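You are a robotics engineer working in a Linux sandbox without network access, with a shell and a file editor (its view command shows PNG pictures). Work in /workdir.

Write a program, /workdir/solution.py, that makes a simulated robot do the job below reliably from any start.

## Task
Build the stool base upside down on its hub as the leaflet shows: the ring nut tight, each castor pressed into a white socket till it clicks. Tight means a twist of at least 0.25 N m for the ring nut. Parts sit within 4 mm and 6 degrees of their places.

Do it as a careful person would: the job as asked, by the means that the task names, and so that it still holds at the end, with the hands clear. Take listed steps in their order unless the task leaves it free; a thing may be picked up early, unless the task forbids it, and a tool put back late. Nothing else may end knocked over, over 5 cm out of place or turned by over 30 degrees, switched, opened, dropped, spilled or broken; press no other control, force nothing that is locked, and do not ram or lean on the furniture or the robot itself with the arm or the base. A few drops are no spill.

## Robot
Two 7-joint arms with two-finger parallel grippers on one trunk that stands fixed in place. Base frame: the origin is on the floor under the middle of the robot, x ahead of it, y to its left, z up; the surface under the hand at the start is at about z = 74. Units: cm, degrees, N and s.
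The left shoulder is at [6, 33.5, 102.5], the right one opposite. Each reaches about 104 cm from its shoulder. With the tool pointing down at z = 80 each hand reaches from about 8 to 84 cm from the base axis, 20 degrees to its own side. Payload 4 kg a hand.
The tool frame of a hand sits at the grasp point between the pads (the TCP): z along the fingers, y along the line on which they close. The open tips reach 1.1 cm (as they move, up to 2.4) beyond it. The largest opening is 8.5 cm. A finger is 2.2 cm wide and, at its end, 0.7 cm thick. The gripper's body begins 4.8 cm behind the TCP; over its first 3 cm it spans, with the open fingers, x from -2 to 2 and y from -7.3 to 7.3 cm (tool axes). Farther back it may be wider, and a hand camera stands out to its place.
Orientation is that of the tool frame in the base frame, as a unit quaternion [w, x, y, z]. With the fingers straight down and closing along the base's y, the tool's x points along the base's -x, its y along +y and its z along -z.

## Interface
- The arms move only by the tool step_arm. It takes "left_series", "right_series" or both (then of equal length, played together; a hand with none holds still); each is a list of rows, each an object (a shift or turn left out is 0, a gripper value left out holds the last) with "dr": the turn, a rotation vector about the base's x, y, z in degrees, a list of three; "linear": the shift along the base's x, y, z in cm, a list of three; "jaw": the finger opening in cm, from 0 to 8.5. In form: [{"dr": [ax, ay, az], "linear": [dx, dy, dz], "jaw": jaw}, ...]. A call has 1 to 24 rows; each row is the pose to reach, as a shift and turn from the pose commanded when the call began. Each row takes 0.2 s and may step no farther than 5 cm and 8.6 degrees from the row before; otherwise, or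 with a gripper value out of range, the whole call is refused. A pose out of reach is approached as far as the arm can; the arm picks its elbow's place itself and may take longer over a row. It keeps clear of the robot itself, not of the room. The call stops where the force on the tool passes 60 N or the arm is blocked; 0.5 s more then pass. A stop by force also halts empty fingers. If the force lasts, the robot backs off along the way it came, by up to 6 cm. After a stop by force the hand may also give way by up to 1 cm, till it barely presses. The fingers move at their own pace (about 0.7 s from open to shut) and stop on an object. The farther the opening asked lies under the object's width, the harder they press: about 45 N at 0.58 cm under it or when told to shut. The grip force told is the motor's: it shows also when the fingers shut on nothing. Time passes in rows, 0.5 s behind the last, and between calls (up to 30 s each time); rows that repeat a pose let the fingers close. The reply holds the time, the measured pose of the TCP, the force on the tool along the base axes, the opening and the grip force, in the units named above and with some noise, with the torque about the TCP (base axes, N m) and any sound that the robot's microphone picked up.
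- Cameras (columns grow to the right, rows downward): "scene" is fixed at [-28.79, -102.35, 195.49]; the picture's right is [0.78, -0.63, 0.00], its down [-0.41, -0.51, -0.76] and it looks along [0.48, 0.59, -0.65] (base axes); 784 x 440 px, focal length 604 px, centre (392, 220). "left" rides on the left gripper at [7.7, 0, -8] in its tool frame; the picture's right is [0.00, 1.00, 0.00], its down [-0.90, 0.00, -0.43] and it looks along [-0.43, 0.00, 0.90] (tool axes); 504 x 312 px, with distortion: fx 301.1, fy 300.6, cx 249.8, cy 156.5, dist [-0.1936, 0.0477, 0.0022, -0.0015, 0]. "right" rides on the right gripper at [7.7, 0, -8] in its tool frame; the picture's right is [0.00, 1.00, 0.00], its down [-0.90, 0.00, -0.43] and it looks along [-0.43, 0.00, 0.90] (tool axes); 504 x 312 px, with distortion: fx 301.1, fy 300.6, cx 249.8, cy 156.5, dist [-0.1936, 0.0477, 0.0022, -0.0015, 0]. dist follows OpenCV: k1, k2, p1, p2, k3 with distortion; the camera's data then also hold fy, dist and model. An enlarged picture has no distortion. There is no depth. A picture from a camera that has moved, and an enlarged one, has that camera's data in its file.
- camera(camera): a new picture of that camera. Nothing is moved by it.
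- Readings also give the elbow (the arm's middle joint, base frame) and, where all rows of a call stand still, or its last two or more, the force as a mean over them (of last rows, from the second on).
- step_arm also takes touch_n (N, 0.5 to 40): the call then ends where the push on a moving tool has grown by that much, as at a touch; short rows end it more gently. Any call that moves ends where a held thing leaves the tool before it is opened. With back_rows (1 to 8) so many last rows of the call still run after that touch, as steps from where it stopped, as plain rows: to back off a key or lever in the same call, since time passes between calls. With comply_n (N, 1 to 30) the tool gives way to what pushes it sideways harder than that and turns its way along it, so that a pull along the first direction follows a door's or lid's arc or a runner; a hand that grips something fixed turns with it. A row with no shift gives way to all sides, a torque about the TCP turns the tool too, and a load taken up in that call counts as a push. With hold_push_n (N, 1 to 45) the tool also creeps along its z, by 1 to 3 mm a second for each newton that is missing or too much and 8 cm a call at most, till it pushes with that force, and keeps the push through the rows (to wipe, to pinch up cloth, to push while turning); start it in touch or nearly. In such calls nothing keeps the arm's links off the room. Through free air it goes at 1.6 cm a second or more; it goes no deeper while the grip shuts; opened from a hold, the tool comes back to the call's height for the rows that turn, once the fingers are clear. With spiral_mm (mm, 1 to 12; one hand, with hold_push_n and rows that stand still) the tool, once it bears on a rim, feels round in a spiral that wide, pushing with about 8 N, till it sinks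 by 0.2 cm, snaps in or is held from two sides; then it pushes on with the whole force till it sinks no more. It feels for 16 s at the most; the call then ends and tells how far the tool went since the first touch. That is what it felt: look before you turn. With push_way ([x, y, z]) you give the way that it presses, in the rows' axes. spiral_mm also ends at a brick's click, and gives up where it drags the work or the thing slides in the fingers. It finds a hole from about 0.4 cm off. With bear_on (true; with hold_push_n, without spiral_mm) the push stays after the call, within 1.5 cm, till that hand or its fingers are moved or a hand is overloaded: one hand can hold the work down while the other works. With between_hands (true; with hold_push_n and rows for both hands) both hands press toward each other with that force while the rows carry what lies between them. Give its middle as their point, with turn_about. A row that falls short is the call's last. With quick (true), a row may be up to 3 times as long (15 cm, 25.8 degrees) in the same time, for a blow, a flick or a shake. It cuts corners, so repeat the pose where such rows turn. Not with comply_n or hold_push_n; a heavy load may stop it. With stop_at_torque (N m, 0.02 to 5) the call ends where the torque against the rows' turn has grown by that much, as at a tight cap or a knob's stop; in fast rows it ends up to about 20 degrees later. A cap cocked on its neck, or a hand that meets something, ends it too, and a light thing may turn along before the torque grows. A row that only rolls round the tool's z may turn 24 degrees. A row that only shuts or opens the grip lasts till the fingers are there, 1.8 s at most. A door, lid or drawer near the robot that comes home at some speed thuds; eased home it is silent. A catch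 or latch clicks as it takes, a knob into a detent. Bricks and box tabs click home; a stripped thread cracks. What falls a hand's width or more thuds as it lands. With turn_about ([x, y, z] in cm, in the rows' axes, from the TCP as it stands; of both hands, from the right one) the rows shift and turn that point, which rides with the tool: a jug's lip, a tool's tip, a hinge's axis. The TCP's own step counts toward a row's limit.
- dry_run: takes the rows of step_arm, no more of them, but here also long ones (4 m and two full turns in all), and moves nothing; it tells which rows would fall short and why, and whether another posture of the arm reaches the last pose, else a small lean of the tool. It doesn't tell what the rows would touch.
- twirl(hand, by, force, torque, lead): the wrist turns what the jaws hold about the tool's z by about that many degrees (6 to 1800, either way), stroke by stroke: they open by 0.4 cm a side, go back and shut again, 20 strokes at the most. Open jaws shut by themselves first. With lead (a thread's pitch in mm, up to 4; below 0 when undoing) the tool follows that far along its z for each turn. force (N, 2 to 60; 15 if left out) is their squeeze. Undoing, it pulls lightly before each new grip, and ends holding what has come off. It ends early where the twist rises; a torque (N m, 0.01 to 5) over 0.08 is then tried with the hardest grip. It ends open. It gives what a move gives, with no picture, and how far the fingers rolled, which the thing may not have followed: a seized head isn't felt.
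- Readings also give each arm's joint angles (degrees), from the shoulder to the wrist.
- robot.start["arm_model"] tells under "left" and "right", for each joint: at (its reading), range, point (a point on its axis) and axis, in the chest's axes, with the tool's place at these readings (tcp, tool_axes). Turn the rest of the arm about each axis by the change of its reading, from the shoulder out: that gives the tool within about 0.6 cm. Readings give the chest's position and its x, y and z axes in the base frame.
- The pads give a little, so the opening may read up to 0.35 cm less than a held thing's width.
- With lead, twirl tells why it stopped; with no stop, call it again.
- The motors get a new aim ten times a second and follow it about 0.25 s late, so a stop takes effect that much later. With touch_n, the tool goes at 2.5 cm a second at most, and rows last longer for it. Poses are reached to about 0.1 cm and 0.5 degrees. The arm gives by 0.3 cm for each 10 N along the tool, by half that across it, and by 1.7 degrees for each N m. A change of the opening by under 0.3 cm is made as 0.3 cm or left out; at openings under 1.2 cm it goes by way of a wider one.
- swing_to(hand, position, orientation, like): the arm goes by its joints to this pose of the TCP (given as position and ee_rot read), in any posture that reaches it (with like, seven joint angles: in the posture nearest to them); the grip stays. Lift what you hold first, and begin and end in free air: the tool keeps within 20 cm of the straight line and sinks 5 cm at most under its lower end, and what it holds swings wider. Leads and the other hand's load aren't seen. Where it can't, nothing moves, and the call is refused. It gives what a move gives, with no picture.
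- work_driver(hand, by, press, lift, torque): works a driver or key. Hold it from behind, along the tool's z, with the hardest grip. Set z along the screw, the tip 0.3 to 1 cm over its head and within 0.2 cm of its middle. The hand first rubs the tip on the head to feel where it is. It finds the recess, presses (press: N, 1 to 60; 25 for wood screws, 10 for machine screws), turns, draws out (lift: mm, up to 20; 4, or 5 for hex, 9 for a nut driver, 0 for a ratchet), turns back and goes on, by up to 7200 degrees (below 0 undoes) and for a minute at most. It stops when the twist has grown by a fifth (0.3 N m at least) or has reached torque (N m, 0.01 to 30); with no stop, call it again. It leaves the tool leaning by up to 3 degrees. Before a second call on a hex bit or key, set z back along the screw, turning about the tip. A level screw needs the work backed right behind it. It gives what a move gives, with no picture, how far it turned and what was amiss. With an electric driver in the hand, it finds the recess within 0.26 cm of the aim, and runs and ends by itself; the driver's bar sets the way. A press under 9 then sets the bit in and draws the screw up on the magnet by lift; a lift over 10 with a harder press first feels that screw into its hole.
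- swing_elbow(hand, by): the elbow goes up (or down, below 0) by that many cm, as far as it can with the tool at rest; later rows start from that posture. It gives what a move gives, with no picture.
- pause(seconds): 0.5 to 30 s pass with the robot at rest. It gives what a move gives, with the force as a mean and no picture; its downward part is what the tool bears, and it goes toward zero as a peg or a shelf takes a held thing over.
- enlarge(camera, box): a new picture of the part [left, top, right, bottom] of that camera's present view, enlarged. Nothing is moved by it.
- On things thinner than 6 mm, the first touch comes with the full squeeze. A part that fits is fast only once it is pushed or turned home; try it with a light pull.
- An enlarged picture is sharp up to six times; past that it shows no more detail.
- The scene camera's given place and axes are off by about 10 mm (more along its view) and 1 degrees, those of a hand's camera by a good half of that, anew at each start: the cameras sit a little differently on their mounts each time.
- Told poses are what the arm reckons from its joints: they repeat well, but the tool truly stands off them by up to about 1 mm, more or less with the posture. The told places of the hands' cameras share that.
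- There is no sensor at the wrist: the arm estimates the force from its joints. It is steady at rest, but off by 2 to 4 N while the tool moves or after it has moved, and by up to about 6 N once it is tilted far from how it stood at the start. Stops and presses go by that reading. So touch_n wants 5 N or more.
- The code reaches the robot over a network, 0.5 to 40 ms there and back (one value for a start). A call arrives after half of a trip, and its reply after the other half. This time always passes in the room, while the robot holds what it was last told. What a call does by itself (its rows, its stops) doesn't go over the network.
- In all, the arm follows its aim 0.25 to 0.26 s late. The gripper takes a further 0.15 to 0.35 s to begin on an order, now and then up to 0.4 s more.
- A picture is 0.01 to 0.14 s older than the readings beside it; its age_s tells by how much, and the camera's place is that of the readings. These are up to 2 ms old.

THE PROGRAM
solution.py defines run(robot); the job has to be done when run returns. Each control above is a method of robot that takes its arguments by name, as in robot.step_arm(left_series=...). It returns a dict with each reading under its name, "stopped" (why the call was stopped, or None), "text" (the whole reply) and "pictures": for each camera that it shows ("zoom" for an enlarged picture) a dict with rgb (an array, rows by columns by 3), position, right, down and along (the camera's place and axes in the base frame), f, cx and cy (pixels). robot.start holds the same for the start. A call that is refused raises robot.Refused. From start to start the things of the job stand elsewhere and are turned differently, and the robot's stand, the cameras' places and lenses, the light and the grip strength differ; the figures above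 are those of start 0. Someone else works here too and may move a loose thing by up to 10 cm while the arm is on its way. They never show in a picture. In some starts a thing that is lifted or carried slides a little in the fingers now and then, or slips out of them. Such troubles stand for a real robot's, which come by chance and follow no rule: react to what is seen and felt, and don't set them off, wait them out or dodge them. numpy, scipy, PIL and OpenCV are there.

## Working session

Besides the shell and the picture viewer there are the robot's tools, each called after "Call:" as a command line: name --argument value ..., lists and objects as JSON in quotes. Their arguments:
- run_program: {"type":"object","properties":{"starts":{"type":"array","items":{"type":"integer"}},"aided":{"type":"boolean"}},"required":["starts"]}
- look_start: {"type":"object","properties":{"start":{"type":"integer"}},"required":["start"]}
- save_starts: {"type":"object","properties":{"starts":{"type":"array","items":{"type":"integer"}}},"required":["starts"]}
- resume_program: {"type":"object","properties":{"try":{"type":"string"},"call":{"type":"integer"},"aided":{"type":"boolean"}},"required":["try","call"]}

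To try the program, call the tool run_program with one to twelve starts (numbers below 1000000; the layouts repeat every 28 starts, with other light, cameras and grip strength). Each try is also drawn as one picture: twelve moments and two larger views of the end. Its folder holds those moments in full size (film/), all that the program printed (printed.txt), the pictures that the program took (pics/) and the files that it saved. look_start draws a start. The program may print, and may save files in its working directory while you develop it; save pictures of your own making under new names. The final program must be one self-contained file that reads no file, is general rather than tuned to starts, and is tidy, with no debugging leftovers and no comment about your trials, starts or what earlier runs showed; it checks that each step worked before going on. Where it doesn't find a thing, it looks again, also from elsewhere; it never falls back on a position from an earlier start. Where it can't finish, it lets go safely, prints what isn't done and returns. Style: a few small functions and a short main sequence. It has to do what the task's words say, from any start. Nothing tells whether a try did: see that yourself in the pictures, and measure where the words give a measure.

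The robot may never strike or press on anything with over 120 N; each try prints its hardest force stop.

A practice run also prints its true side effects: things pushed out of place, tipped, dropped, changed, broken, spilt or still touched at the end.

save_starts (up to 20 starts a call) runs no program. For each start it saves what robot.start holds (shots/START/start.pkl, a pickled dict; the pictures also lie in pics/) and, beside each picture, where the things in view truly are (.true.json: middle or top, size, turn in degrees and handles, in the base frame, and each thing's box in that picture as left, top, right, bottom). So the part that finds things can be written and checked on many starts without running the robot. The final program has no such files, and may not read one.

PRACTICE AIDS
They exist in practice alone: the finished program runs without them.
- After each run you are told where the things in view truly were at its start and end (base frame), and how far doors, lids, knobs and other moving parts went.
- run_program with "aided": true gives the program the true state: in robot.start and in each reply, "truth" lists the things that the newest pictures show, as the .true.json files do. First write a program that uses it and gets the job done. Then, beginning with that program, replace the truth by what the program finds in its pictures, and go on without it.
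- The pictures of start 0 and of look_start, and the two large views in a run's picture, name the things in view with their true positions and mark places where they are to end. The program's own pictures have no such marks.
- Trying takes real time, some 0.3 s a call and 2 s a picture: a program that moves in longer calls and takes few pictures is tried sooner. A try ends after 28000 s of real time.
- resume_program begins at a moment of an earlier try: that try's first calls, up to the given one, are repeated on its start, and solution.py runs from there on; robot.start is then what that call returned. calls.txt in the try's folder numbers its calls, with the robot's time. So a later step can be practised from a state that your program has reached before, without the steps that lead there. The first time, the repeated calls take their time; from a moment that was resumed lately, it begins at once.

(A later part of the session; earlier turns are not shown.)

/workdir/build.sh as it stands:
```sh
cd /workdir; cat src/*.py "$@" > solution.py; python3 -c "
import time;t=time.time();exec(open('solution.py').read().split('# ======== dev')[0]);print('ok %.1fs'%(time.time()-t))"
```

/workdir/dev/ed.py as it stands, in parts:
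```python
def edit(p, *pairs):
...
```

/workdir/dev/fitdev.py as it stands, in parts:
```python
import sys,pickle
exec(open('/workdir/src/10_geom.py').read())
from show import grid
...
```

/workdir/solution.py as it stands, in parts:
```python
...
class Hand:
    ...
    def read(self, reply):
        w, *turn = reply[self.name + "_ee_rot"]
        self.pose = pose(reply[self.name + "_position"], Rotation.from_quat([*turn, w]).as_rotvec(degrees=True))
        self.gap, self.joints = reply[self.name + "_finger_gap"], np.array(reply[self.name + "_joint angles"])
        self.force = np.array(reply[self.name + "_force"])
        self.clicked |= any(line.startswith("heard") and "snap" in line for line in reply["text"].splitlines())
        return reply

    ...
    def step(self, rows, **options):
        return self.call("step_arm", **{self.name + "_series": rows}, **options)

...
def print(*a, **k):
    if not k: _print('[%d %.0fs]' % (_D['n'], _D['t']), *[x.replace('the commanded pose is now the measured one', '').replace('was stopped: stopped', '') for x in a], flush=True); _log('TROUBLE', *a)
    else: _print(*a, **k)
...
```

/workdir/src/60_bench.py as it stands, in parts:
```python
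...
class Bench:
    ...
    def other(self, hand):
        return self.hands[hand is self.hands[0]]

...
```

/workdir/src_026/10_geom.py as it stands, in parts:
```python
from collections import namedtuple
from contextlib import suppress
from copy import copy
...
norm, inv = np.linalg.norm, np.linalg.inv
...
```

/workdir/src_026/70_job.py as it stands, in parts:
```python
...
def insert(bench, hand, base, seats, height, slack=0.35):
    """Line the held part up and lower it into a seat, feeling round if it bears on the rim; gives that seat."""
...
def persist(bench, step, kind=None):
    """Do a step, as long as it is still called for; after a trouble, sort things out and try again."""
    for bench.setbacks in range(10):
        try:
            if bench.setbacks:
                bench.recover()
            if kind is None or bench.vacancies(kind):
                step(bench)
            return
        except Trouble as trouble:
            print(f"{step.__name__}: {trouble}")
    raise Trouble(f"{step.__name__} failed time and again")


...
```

```bash
cd /workdir; cat src/60_bench.py
```

```text
# ---------------------------------------------------------------- the bench and what lies on it

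class Part:
    def __init__(self, kind, shape, T):
        self.kind, self.shape, self.pose = kind, shape, T
        self.in_hand, self.fitted = None, False

    @property
    def middle(self):
        return put(self.pose, self.shape.middle)

    def sits_at(self, T, within=0.4):
        return norm((self.pose - T)[:3, 3]) < within and angle(self.pose[:3, 2], T[:3, 2]) < 5


Plan = namedtuple("Plan", "cost hand part grip goal")
APART = pose(-10 * Z)           # where a hand stands off a part that is passed on
MEETINGS = (pose(lattice((52, -10, 96), (64, 20, 96), 10))[:, None] @ spin(Z, [0, -20, 20])).reshape(-1, 4, 4)
HINDRANCE, TIGHT = 25, 0.08     # the cost of moving a part out of the way; the least room for the fingers


class Bench:
    def __init__(self, robot):
        self.hands = [Hand(robot, "left"), Hand(robot, "right")]
        self.parts, self.fixed, self.bounds = [], [], []
        self.hub = self.hub_part = None
        self.ghosts = []        # parts that weren't what or where they seemed
        self.setbacks = 0       # how often the present step has failed; with each the choice of grips varies more

    def other(self, hand):
        return self.hands[hand is self.hands[0]]

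    def loose(self, *kinds):
        return [part for part in self.parts if part.kind in (kinds or KINDS) and not part.fitted and part.in_hand is None]

    def fitted(self, kind):
        return [part for part in self.parts if part.kind is kind and part.fitted]

    def forget(self, part):
        self.parts.remove(part)
        self.ghosts.append(part)

    def vacancies(self, kind):
        """The empty seats of a kind, as (the part that bears it, the pose on that), the farthest first."""
        bases = self.fitted(kind.base) if kind.base else [self.hub_part]
        return [(base, seat) for base in sorted(bases, key=lambda base: -base.middle[0]) for seat in kind.seats
                if all(norm((part.pose - base.pose @ seat)[:3, 3]) > 2 for part in self.fitted(kind))]

    def things(self, *but):
        """All that stands or lies on the bench, as (shape, pose)."""
        things = self.fixed + [(part.shape, part.pose) for part in self.parts if part.in_hand is None]
        return [(shape, T) for shape, T in things if all(T is not part.pose for part in but)]

    def obstacles(self, hand, *but):
        return self.things(*but) + self.bounds + [(ELBOW_ROOM, self.other(hand).post)]

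    def park(self, hand):
        if norm(hand.pose - hand.post) > 1:
            hand.travel(hand.post, self.things() + self.bounds)
        if not hand.held:
            hand.jaw(8.5)

    def go(self, hand, T, sink=0.0):
        """Send the other hand to its post, and this one to a pose."""
        self.park(self.other(hand))
        hand.travel(T, self.obstacles(hand), sink)

    def face(self, hand, point, distance, heading, slant):
        """Turn an empty hand's camera on a point; a heading above 0 looks outward on the hand's own side."""
        self.go(hand, hand.viewpoint(point, distance, heading * hand.side, slant, self.obstacles(hand)))
        hand.jaw(8.5)
        return hand

    # ------------------------------------------------------------ looking

    def find_hub(self):
        for hand, x, y in ((0, 64, 3), (1, 64, -8), (0, 62, 20), (1, 62, -22)):
            view = self.face(self.hands[hand], np.array([x, y, SURFACE]), 44, 180, 5).look()
            T, support = hub_near(view, (45, -35, SURFACE - TABLE - 0.9), (90, 35, SURFACE - TABLE + 1), np.arange(-36, 36, 8))
            if support > 0.55:
                return self.set_hub(pose(T[:3, 3], turn_between(pose(), T) * Z))
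        raise Trouble("the hub wasn't found")

    def set_hub(self, hub):
        self.hub, self.hub_part = hub, Part(None, HUB, hub)
        self.fixed = [(shape, hub @ T) for shape, T in JIG] + [(HUB, hub)]
        self.bounds = [(shape, hub @ T) for shape, T in SURROUNDINGS]

    def calibrate(self):
        """Calibrate both cameras on the hub, and choose the posts from which they watch it."""
        at, sightings = self.hub[:3, 3], []
        for hand, (heading, slant) in product(self.hands, ((-200, 8), (-100, 22), (-25, 42))):
            view = self.face(hand, at, 28, heading, slant).look()
            T, support = hub_near(view, at - 1.8, at + 1.9, turn_between(pose(), self.hub)[2:])
            sightings += [(view, T)] * (support > 0.55)
        if any(sum(view.hand is hand for view, _ in sightings) < 2 for hand in self.hands):
            raise Trouble("the hub wasn't seen well enough")
        self.set_hub(calibrate(self.hub, sightings))
        for hand in self.hands:
            hand.post = hand.viewpoint(at + 2 * Z, 57, -72 * hand.side, 56, self.bounds)

    def survey(self):
        """Find the hub and the parts."""
        self.find_hub()
        self.calibrate()
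        at = self.hub[:3, 3]
        views = [self.face(hand, at + (x, y * hand.side, -3), 42, heading, slant).look() for hand in self.hands[::-1]
                 for x, y, heading, slant in ((-5, 32, -25, 30), (-2, 36, 70, 30), (-1, 42, 180, 5), (-1, 17, 180, 5))]
        for kind in KINDS:
            self.spot(kind, views, at + (-25, -62, 0), at + (24, 55, TABLE + kind.rise))
        for hand in self.hands[::-1]:
            self.park(hand)
        for hand in self.hands:
            view = hand.look(at, 7)
            hand.drift = aligned(view, HUB, self.hub, self.things(self.hub_part), 0.3).told @ inv(view.told)

    def spot(self, kind, views, low, high):
        """Add the missing parts of a kind that the views show in a region; doubtful finds give way to clearer ones."""
        missing, things, finds = kind.count - sum(part.kind is kind for part in self.parts), self.things(), []
        for T, support in islice(search(kind, views, low, high, things, self.hub), 2 * missing + 8 if missing else 0):
            part = Part(kind, kind.shape, tidied(kind, T))
            support -= kind.least + 0.05 * sum(ghost.kind is kind and norm(ghost.middle - part.middle) < 2 for ghost in self.ghosts)
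            if support > 0:
                finds.append((support, part))
                things.append((kind.shape, T))
            if sum(support > 0.07 for support, _ in finds) == missing:
                break
        self.parts += [part for _, part in sorted(finds, key=lambda find: -find[0])[:missing]]

    def look_round(self, point):
        """Look afresh at what lies round a point; parts that have found their seats by themselves count as fitted."""
        spot = np.r_[point[:2], self.hub[2, 3] + BOARD]
        hand = self.hands[int(spot[1] < self.hub[1, 3] / 2)]
        views = [self.face(hand, spot, 38, heading, slant).look() for heading, slant in ((-30, 30), (60, 30), (180, 5))]
        for part in self.loose():
            if norm(part.middle - spot) < 15 and not self.inspect(part, views, 0.45):
                self.forget(part)
        for kind in KINDS:
            self.spot(kind, views, spot - (19, 19, 0), spot + (19, 19, 7.5))
        for part in self.loose(LEG, PLATE, SOCKET):
            part.fitted = any(part.sits_at(base.pose @ seat, 0.6) for base, seat in self.vacancies(part.kind))

    def look_for(self, kind, near):
        """Look round a place, and then farther and farther from it, till a further part of a kind is found."""
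        spots = put(self.hub, lattice((-12, -48, BOARD), (12, 48, BOARD), 24))
        count = sum(part.kind is kind for part in self.parts)
        for spot in [near, *spots[np.argsort(norm(spots - near, axis=1))]]:
            self.look_round(spot)
            if sum(part.kind is kind for part in self.parts) > count:
                return
        raise Trouble(f"a {kind.name} is missing")

    def sight(self, hand, point, radius):
        """Close views of a point from the working hand, and from the other one at its post."""
        near, far = hand.look(point, radius), self.other(hand).look(point, radius)
        far.screens += [*near.screens, (WRIST, hand.pose)]
        far.told = far.hand.drift @ far.told
        return [near, far]

    def inspect(self, part, views, least):
        """Bring a part's pose up to date; tells whether the views show it there."""
        starts = tidied(part.kind, part.pose) @ spin(Z, [0, -15, 15, 30] if part.kind is NUT else [0])
        T, support = best(track(part.shape, start, views, self.things(part), part.kind.trust) for start in starts)
        if support > least:
            part.pose = T
        return support > least

    def register(self, base, views, part, T):
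        """The views aligned on the base for a part at the pose T; the base's pose, unless it is the hub, is brought up to date."""
        things = self.things(base, part) + [(part.shape, T)]
        if base is not self.hub_part:
            seen, support = track(base.shape, base.pose, views, things, (0.3, 0.3, 0.12, 0.1, 0.1, 0.1))
            base.pose = seen if support > 0.4 else base.pose
        return [aligned(view, base.shape, base.pose, things, 0.15) for view in views]

    def in_fingers(self, hand, views):
        """Bring up to date how the held part, which may slide or turn, sits between the pads; tells whether the views show it."""
        part, things, trust = hand.held, self.things(), np.array([0.35, 0.15, 0.35, 1.5, 5, 1.5])
        T, pads = hand.pose @ part.in_hand, put(hand.pose, (tip_reach(hand.gap) - 0.6) * Z)
        fits = [track(part.shape, T, views, things, trust, hand.pose)]
        if fits[0][1] < 0.65:
            fits += [track(part.shape, turned_about(T, pads, turn * hand.pose[:3, 1]), views, things, trust * (2, 1, 2, 1, 1, 1), hand.pose)
                     for turn in (-40, -25, -12, 0, 12, 25, 40)]
        T, support = best(fits)
        if support > 0.48:
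            part.in_hand = inv(hand.pose) @ (with_stem(T, views, things) if part.kind is CASTOR else T)
        return support > 0.48

    # ------------------------------------------------------------ planning

    def in_the_way(self, points, margin, *but):
        return [part for part in self.loose() if part not in but and clearance(points, [(part.shape, part.pose)], margin + 0.1).min() < margin]

    def covers(self, part, T):
        """The loose parts that lie over a part at a pose."""
        return self.in_the_way(put(raised(T, np.arange(1, 5)), part.shape.skin), 0, part)

    def blockers(self, part, goal):
        return self.in_the_way(put(goal, part.shape.skin), 1, part)

    def hindrances(self, plan):
        """The loose parts that have to go before a plan can be carried out."""
        _, hand, part, grip, goal = plan
        points = np.vstack([hand.sweep(part.pose @ grip.pose, grip), hand.sweep(goal @ grip.held, grip)])
        return self.covers(part, part.pose) + self.blockers(part, goal) + self.in_the_way(points, TIGHT, part)

    def crowding(self, hand, part, T, grip):
        """The cost of the lack of room for a grip on a part, with the tool at a pose."""
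        points, hindrances = hand.sweep(T, grip), []
        room = clearance(points, self.obstacles(hand, part), 1.5).min()
        if room < TIGHT and (hindrances := self.in_the_way(points, TIGHT, part)):
            room = clearance(points, self.obstacles(hand, part, *hindrances), 1.5).min()
        return 0.6 / room - 0.4 + HINDRANCE * len(hindrances) if room >= TIGHT else np.inf

    def picks(self, part, start, firm=True):
        """The ways (cost, hand, grip) to take hold of a part that lies at a pose."""
        grips = [grip for grip in part.kind.grips if grip.firm >= firm]
        poses, covered, found = start @ np.array([grip.pose for grip in grips]), HINDRANCE * len(self.covers(part, start)), []
        for hand in self.hands:
            costs = hand.effort(poses) + 8 * poses[:, 2, 1] ** 2 + [grip.cost for grip in grips]
            costs, easy = costs + random.uniform(0, 1.5 * self.setbacks, len(grips)), 0
            for i in np.argsort(costs)[:250]:
                if costs[i] < np.inf and easy < 70 and (crowding := self.crowding(hand, part, poses[i], grips[i])) < np.inf:
                    found.append((costs[i] + crowding + covered, hand, grips[i]))
                    easy += crowding < HINDRANCE
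        return found

    def plans(self, part, picks, goals, goal_costs=0):
        """Yields for each goal that a part can be brought to the easiest way to do so, the easiest goal first."""
        queue, met = [], set()
        for hand in self.hands:
            if own := [k for k, pick in enumerate(picks) if pick[1] is hand]:
                costs = hand.effort(goals @ np.array([picks[k][2].held for k in own])[:, None]) + goal_costs
                queue += [(picks[own[k]][0] + costs[k, g], own[k], g, False) for k, g in zip(*np.nonzero(costs < np.inf))]
        queue = sorted(queue)[:1500]
        while queue:
            cost, k, g, checked = heappop(queue)
            _, hand, grip = picks[k]
            if g not in met and not checked:
                heappush(queue, (cost + self.crowding(hand, part, goals[g] @ grip.held, grip), k, g, True))
            elif g not in met and cost < np.inf:
                met.add(g)
                yield Plan(cost, hand, part, grip, goals[g])

    def plan(self, part, start, goals):
        costs = [HINDRANCE * len(self.blockers(part, goal)) for goal in goals]
        return next(self.plans(part, self.picks(part, start), goals, costs), None)

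    def handiest(self, hand, goals, goal_costs=0):
        """The goal that the held part is most easily brought to as it is held, if any."""
        part, held = hand.held, inv(hand.held.in_hand)
        grip = Grip(held, held, hand.gap, hand.gap + PLAY, 0, True)
        plans = self.plans(part, [(0, hand, grip)], goals, goal_costs)
        return next((plan.goal for plan in plans if self.crowding(hand, part, plan.goal @ held, grip) < HINDRANCE), None)

    def free_places(self, part, in_hand, apart=10, margin=1.5):
        """Poses, with their costs, in which a part can be put down on the board clear of all else and of the stool.

        At worst it is put down just as it hangs from an upright hand."""
        anyhow = resting(part.shape, [pose(turn=turn_between(pose(), DOWN @ in_hand))], 30)
        stands, stand_costs = np.vstack([part.kind.stands, anyhow]), np.r_[part.kind.stand_costs, np.full(len(anyhow), 60)]
        taken = self.things(part)[1:] + self.bounds + [(LEG.shape, seat) for seat in self.hub @ SEATS]
        spots, chosen, poses, costs = put(self.hub, lattice((-15, -39, BOARD), (12, 40, BOARD), 3)), [], [], []
        far = norm(spots - put(self.hub, (-14, 0, 0)), axis=1) + 6 * (9 - clearance(spots, taken, 9))
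        for spot in spots[np.argsort(far)]:
            if len(chosen) * apart < 50 and all(norm(spot - other) > apart for other in chosen):
                points = put(pose(spot) @ stands, part.shape.skin[::3])
                inside = (abs(put(inv(self.hub), points)[..., :2] - (1.3, 0)) < (20, 44)).all((1, 2))
                if (free := inside & (clearance(points, taken).min(1) > margin)).any():
                    chosen.append(spot)
                    poses.extend(pose(spot) @ stands[free])
                    costs.extend(stand_costs[free])
        return np.reshape(poses, (-1, 4, 4)), np.array(costs)

    def place_for(self, hand):
        """A pose in which to put the held part down, with as much room as can be had."""
        for apart, margin in ((10, 1.5), (0.2, 0.8), (0.2, -1)):
            if (goal := self.handiest(hand, *self.free_places(hand.held, hand.held.in_hand, apart, margin))) is not None:
                return goal
        raise Trouble(f"there is no place for the {hand.held.kind.name}")

    def meeting(self, hand, part, grip, second):
        """The cost, and the part's pose in the air, for passing it from a hand with one grip to the other with a second."""
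        a, b, other = grip.held[:3, 2], second.held[:3, 2], self.other(hand)
        giver = [(fingers(round(grip.opening, 1)), grip.held), (WRIST, grip.held)]
        taker = put(second.held @ pose(np.outer([0, -4, -8], Z)), hand_points(second.opening + 2))
        if not 70 < angle(a, b) < 110 or clearance(taker, giver).min() < 1.5:
            return np.inf, None
        across, up = hand.side * unit(b - a), -unit(a + b)
        poses = MEETINGS @ inv(frame(part.shape.middle, [np.cross(across, up), across, up]))
        costs = sum(hand.effort(poses @ grip.held @ off) + other.effort(poses @ second.held @ off) for off in (pose(), APART))
        return costs.min() + second.cost, poses[costs.argmin()]

    def relay(self, legs, goals):
        """For an overturned leg, which no hand can right by itself: the plans of the hand that lifts it and of the one that takes it."""
        for leg in legs:
            for cost, hand, grip in sorted(self.picks(leg, leg.pose, False), key=lambda pick: pick[0])[:30]:
                seconds = [(self.meeting(hand, leg, grip, second)[0], self.other(hand), second) for second in LEG.grips if second.firm and second.cost < 3]
                plan = next(self.plans(leg, seconds, goals), None)
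                if plan and cost + plan.cost < HINDRANCE:
                    return Plan(cost, hand, leg, grip, self.meeting(hand, leg, grip, plan.grip)[1]), plan

    # ------------------------------------------------------------ handling

    def grab(self, plan):
        """Pick a part up as planned, unless a close look shows that it lies otherwise."""
        _, hand, part, grip, _ = plan
        expected = part.pose
        self.go(hand, raised(part.pose @ grip.pose, HOVER), HOVER)
        hand.jaw(8.5)
        views = self.sight(hand, part.middle, part.shape.radius + 1)
        if not self.inspect(part, views[:1], 0.53):
            self.forget(part)
            self.look_for(part.kind, part.middle)
            return False
        if part.kind is CASTOR:
            part.pose = with_stem(part.pose, views, self.things(part))
        T = part.pose @ grip.pose
        if norm(turn_between(expected, part.pose)) > 12 or clearance(hand.sweep(T, grip), self.things(part)).min() < 0:
            return False
        hand.jaw(grip.opening)
        hand.reach(raised(T, 3.5), 0.15)
        hand.move(T, 0.5, touch_n=12)
        if norm((hand.pose - T)[:3, 3]) > 0.4:
            raise Trouble(f"the fingers met something over the {part.kind.name}")
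        hand.jaw(0)
        for height in (0, 2):
            hand.reach(raised(T, height), 1, pace=0.7)
            if abs(hand.gap - grip.width) > (0.35 if grip.firm and grip.opening < grip.width + PLAY + 0.1 else 0.9):
                hand.move(T, 0.3, touch_n=10)
                hand.jaw(grip.opening)
                raise Trouble(f"the {part.kind.name} wasn't caught")
        hand.held, hand.clicked, part.in_hand = part, False, inv(grip.held)
        hand.reach(raised(T, HOVER), pace=1)
        return True

    def let_go(self, hand):
        part, hand.held = hand.held, None
        part.pose, part.in_hand = hand.pose @ part.in_hand, None
        hand.jaw(hand.gap + PLAY)

    def put_down(self, hand, goal):
        """Lay the held part down at a goal or, if it proves to sit otherwise in the fingers, at any free place."""
        part, expected = hand.held, hand.held.in_hand
        self.go(hand, raised(goal @ inv(expected), 4), 4)
        self.in_fingers(hand, self.sight(hand, put(hand.pose @ expected, part.shape.middle), part.shape.radius + 1.5))
        if norm(turn_between(expected, part.in_hand)) > 12:
            goal = self.place_for(hand)
            self.go(hand, raised(goal @ inv(part.in_hand), 4), 4)
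        hand.move(raised(goal @ inv(part.in_hand), -0.1), 0.3, touch_n=10)
        self.let_go(hand)
        hand.reach(raised(hand.pose, HOVER))

    def pass_on(self, giver, taker):
        """Pass the held part from one hand to the other, as their plans say."""
        (_, hand, part, grip, T), (_, other, _, second, _) = giver, taker
        self.go(hand, T @ grip.held @ APART)
        other.travel(T @ second.held @ APART, self.things() + self.bounds + [(part.shape, hand.pose @ part.in_hand), (WRIST, hand.pose)])
        hand.reach(T @ grip.held, pace=2)
        try:
            if not self.in_fingers(hand, self.sight(hand, put(T, part.shape.middle), part.shape.radius + 2)):
                raise Trouble(f"the {part.kind.name} can't be made out in the fingers")
            T = hand.pose @ part.in_hand @ second.held
            other.jaw(second.opening + 2)
            other.reach(T @ pose(-5 * Z), pace=2)
            other.reach(T, 0.2, pace=0.5, touch_n=12)
            other.jaw(0)
            if abs(other.gap - second.width) > 0.6:
                other.jaw(second.opening)
                raise Trouble(f"the {part.kind.name} wasn't passed on")
            self.let_go(hand)
            other.held, part.in_hand = part, inv(second.held)
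        finally:
            for each in sorted(self.hands, key=lambda each: each.held is part):
                each.reach(each.pose @ APART, pace=2)

    def set_aside(self, part, goals=None, depth=2):
        """Move a part, or what hinders that, to a free place, if it may be to one from which it is easily brought to a goal."""
        def total(plan):
            onward = goals is not None and self.plan(part, plan.goal, goals)
            return plan.cost + (onward.cost if onward else 50)
        if not (picks := self.picks(part, part.pose, False)):
            return False
        plans = self.plans(part, picks, *self.free_places(part, inv(min(picks, key=lambda pick: pick[0])[2].held)))
        if not (plan := min(islice(plans, 1 if goals is None else 24), key=total, default=None)):
            return False
        if hindrances := self.hindrances(plan):
            return depth > 0 and any(self.set_aside(other, None, depth - 1) for other in hindrances)
        if self.grab(plan):
            self.put_down(plan.hand, plan.goal)
        return True

    def fetch(self, kind, goals):
        """Take up a part of a kind in a grip that suits one of the goals, first moving it or other parts as needed."""
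        for _ in range(10):
            if not self.loose(kind):
                self.look_for(kind, self.hub[:3, 3])
            parts = self.loose(kind)
            plan = min(filter(None, (self.plan(part, part.pose, goals) for part in parts)), key=lambda plan: plan.cost, default=None)
            hindrances = self.hindrances(plan) if plan else []
            if plan and not hindrances:
                if self.grab(plan):
                    return plan
            elif relay := not plan and self.relay([part for part in parts if kind is LEG and part.pose[2, 2] < 0.6], goals):
                if self.grab(relay[0]):
                    self.pass_on(*relay)
                    return relay[1]
            elif not any(self.set_aside(part, goals if part in parts else None) for part in hindrances + parts):
                for part in parts:
                    self.forget(part)
                break
        raise Trouble(f"no {kind.name} could be picked up")

    def line_up(self, hand, base, seats, height):
        """Bring the held part to a height over one of its seats in the base's frame, going by both cameras; gives that seat."""
        part, seat = hand.held, None
        for _ in range(7):
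            if fresh := seat is None:
                if (goal := self.handiest(hand, base.pose @ seats)) is None:
                    raise Trouble(f"the {part.kind.name} can't be brought to its place as it is held")
                seat = inv(base.pose) @ goal
                self.go(hand, raised(base.pose @ seat @ inv(part.in_hand), height + 2.5), height + 2.5)
            expected, goal = hand.pose @ part.in_hand, base.pose @ seat
            views = self.sight(hand, (expected + goal)[:3, 3] / 2, min(part.shape.radius, 4.5) + 2 + 1.5 * fresh)
            if not self.in_fingers(hand, self.register(base, views, part, expected)):
                raise Trouble(f"the {part.kind.name} can't be made out in the fingers")
            T = hand.pose @ part.in_hand
            if norm(turn_between(expected, T)) > 12:
                seat = None
                continue
            if part.kind is not LEG:
                seat = seat @ spin(Z, turn_between(pose(), inv(goal) @ T)[2])
            goal = base.pose @ seat
            hand.reach(raised(goal @ inv(part.in_hand), height), 0.15)
            if not fresh and norm((T - goal)[:2, 3]) + norm(turn_between(T, goal)) / 10 < 0.3:
                return seat
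        raise Trouble(f"the {part.kind.name} couldn't be lined up")

    def release(self, hand):
        """Lift a hand off its work and put down what it still holds; gives the part that it has lost, if any."""
        hand.call("pause", seconds=1)
        if lost := hand.gap < 1 and hand.held:
            self.let_go(hand)
            self.parts.remove(lost)
        if hand.pose[2, 3] < TRAVEL_HEIGHT - 2:
            hand.move(raised(hand.pose, HOVER), 0.5, touch_n=20)
        if hand.held:
            self.put_down(hand, self.place_for(hand))
        return lost

    def recover(self):
        """After a trouble: empty the hands, and look afresh where they were at work and for what they have lost."""
        for hand in self.hands:
            place, at_work = hand.pose[:3, 3], hand.held or hand.pose[2, 3] < TRAVEL_HEIGHT
            if lost := self.release(hand):
                self.look_for(lost.kind, place)
            elif at_work:
                self.look_round(place)
```

```bash
cd /workdir; cp -r src src_029; python3 - <<'E'
import sys; sys.path.insert(0,'dev')
from ed import edit
import glob
edit('src/10_geom.py', ('from collections import namedtuple\n', '''"""Builds the stool base upside down on its hub: five legs, the plate, the ring nut, five sockets and five castors.

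Things are found by fitting the edges of their shapes to the pictures of the hands' cameras, which are first calibrated
on the hub. One hand works while the other watches. A part is looked at before it is gripped, as it hangs over its seat
and once it is in; after any trouble the hands are emptied, the place is looked at afresh and the step is tried again.

Units are cm, degrees and N; poses are 4x4 matrices in the base frame unless another is named.
"""
from collections import namedtuple
'''))
edit('src/60_bench.py', ('            other.held, part.in_hand = part, inv(second.held)\n','            other.held, other.clicked, part.in_hand = part, False, inv(second.held)\n'))
edit('src/70_job.py', ('        except Trouble as trouble:\n            print(f"{step.__name__}: {trouble}")','        except (Trouble, ValueError) as trouble:\n            print(f"{step.__name__}: {trouble}")'))
fs=sorted(glob.glob('src/*.py'))
for f in fs:
    s=open(f).read().strip('\n')+'\n'
    if f!=fs[-1]: s+='\n\n'
    open(f,'w').write(s)
E
bash build.sh; python3 -m pyflakes solution.py 2>&1 | head; python3 -m pycodestyle --max-line-length=160 solution.py 2>&1 | head; awk '{print length}' solution.py | sort -n | tail -30 | tr '\n' ' '; wc solution.py; python3 - <<'E'
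import ast,re
s=open('/workdir/solution.py').read()
t=ast.parse(s)
names=set()
for n in ast.walk(t):
    if isinstance(n,(ast.FunctionDef,ast.ClassDef)): names.add(n.name)
    if isinstance(n,ast.Name) and isinstance(n.ctx,ast.Store): names.add(n.id)
    if isinstance(n,ast.Attribute) and isinstance(n.ctx,ast.Store): names.add(n.attr)
    if isinstance(n,ast.alias): names.add(n.asname or n.name)
    if isinstance(n,ast.arg): names.add(n.arg)
print([n for n in names if len(re.findall(r'\b'+n+r'\b',s))<2])
for n in ast.walk(t):
    if isinstance(n,ast.FunctionDef):
        L=n.end_lineno-n.lineno+1
        if L>24: print(n.name,L)
        src=ast.get_source_segment(s,n)
        for m in ast.walk(n):
            k=m.id if isinstance(m,ast.Name) and isinstance(m.ctx,ast.Store) else m.arg if isinstance(m,ast.arg) else None
            if k and k not in('_','self') and len(re.findall(r'\b'+k+r'\b',src))<2: print('unused',n.name,k)
E
```

```text
ok 4.3s
python3.13: No module named pyflakes
python3.13: No module named pycodestyle
131 131 131 131 131 132 132 132 132 133 133 133 134 134 134 135 137 137 137 137 139 140 140 141 141 142 142 143 143 155  1703 11570 89961 solution.py
[]
unused white redness
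unused bright warmth
unused bright redness
unused red light
unused red warmth
fit 25
search 34
grab 31
```

```bash
cd /workdir; bash build.sh dev/dbg.py
```

```text
ok 4.2s
```

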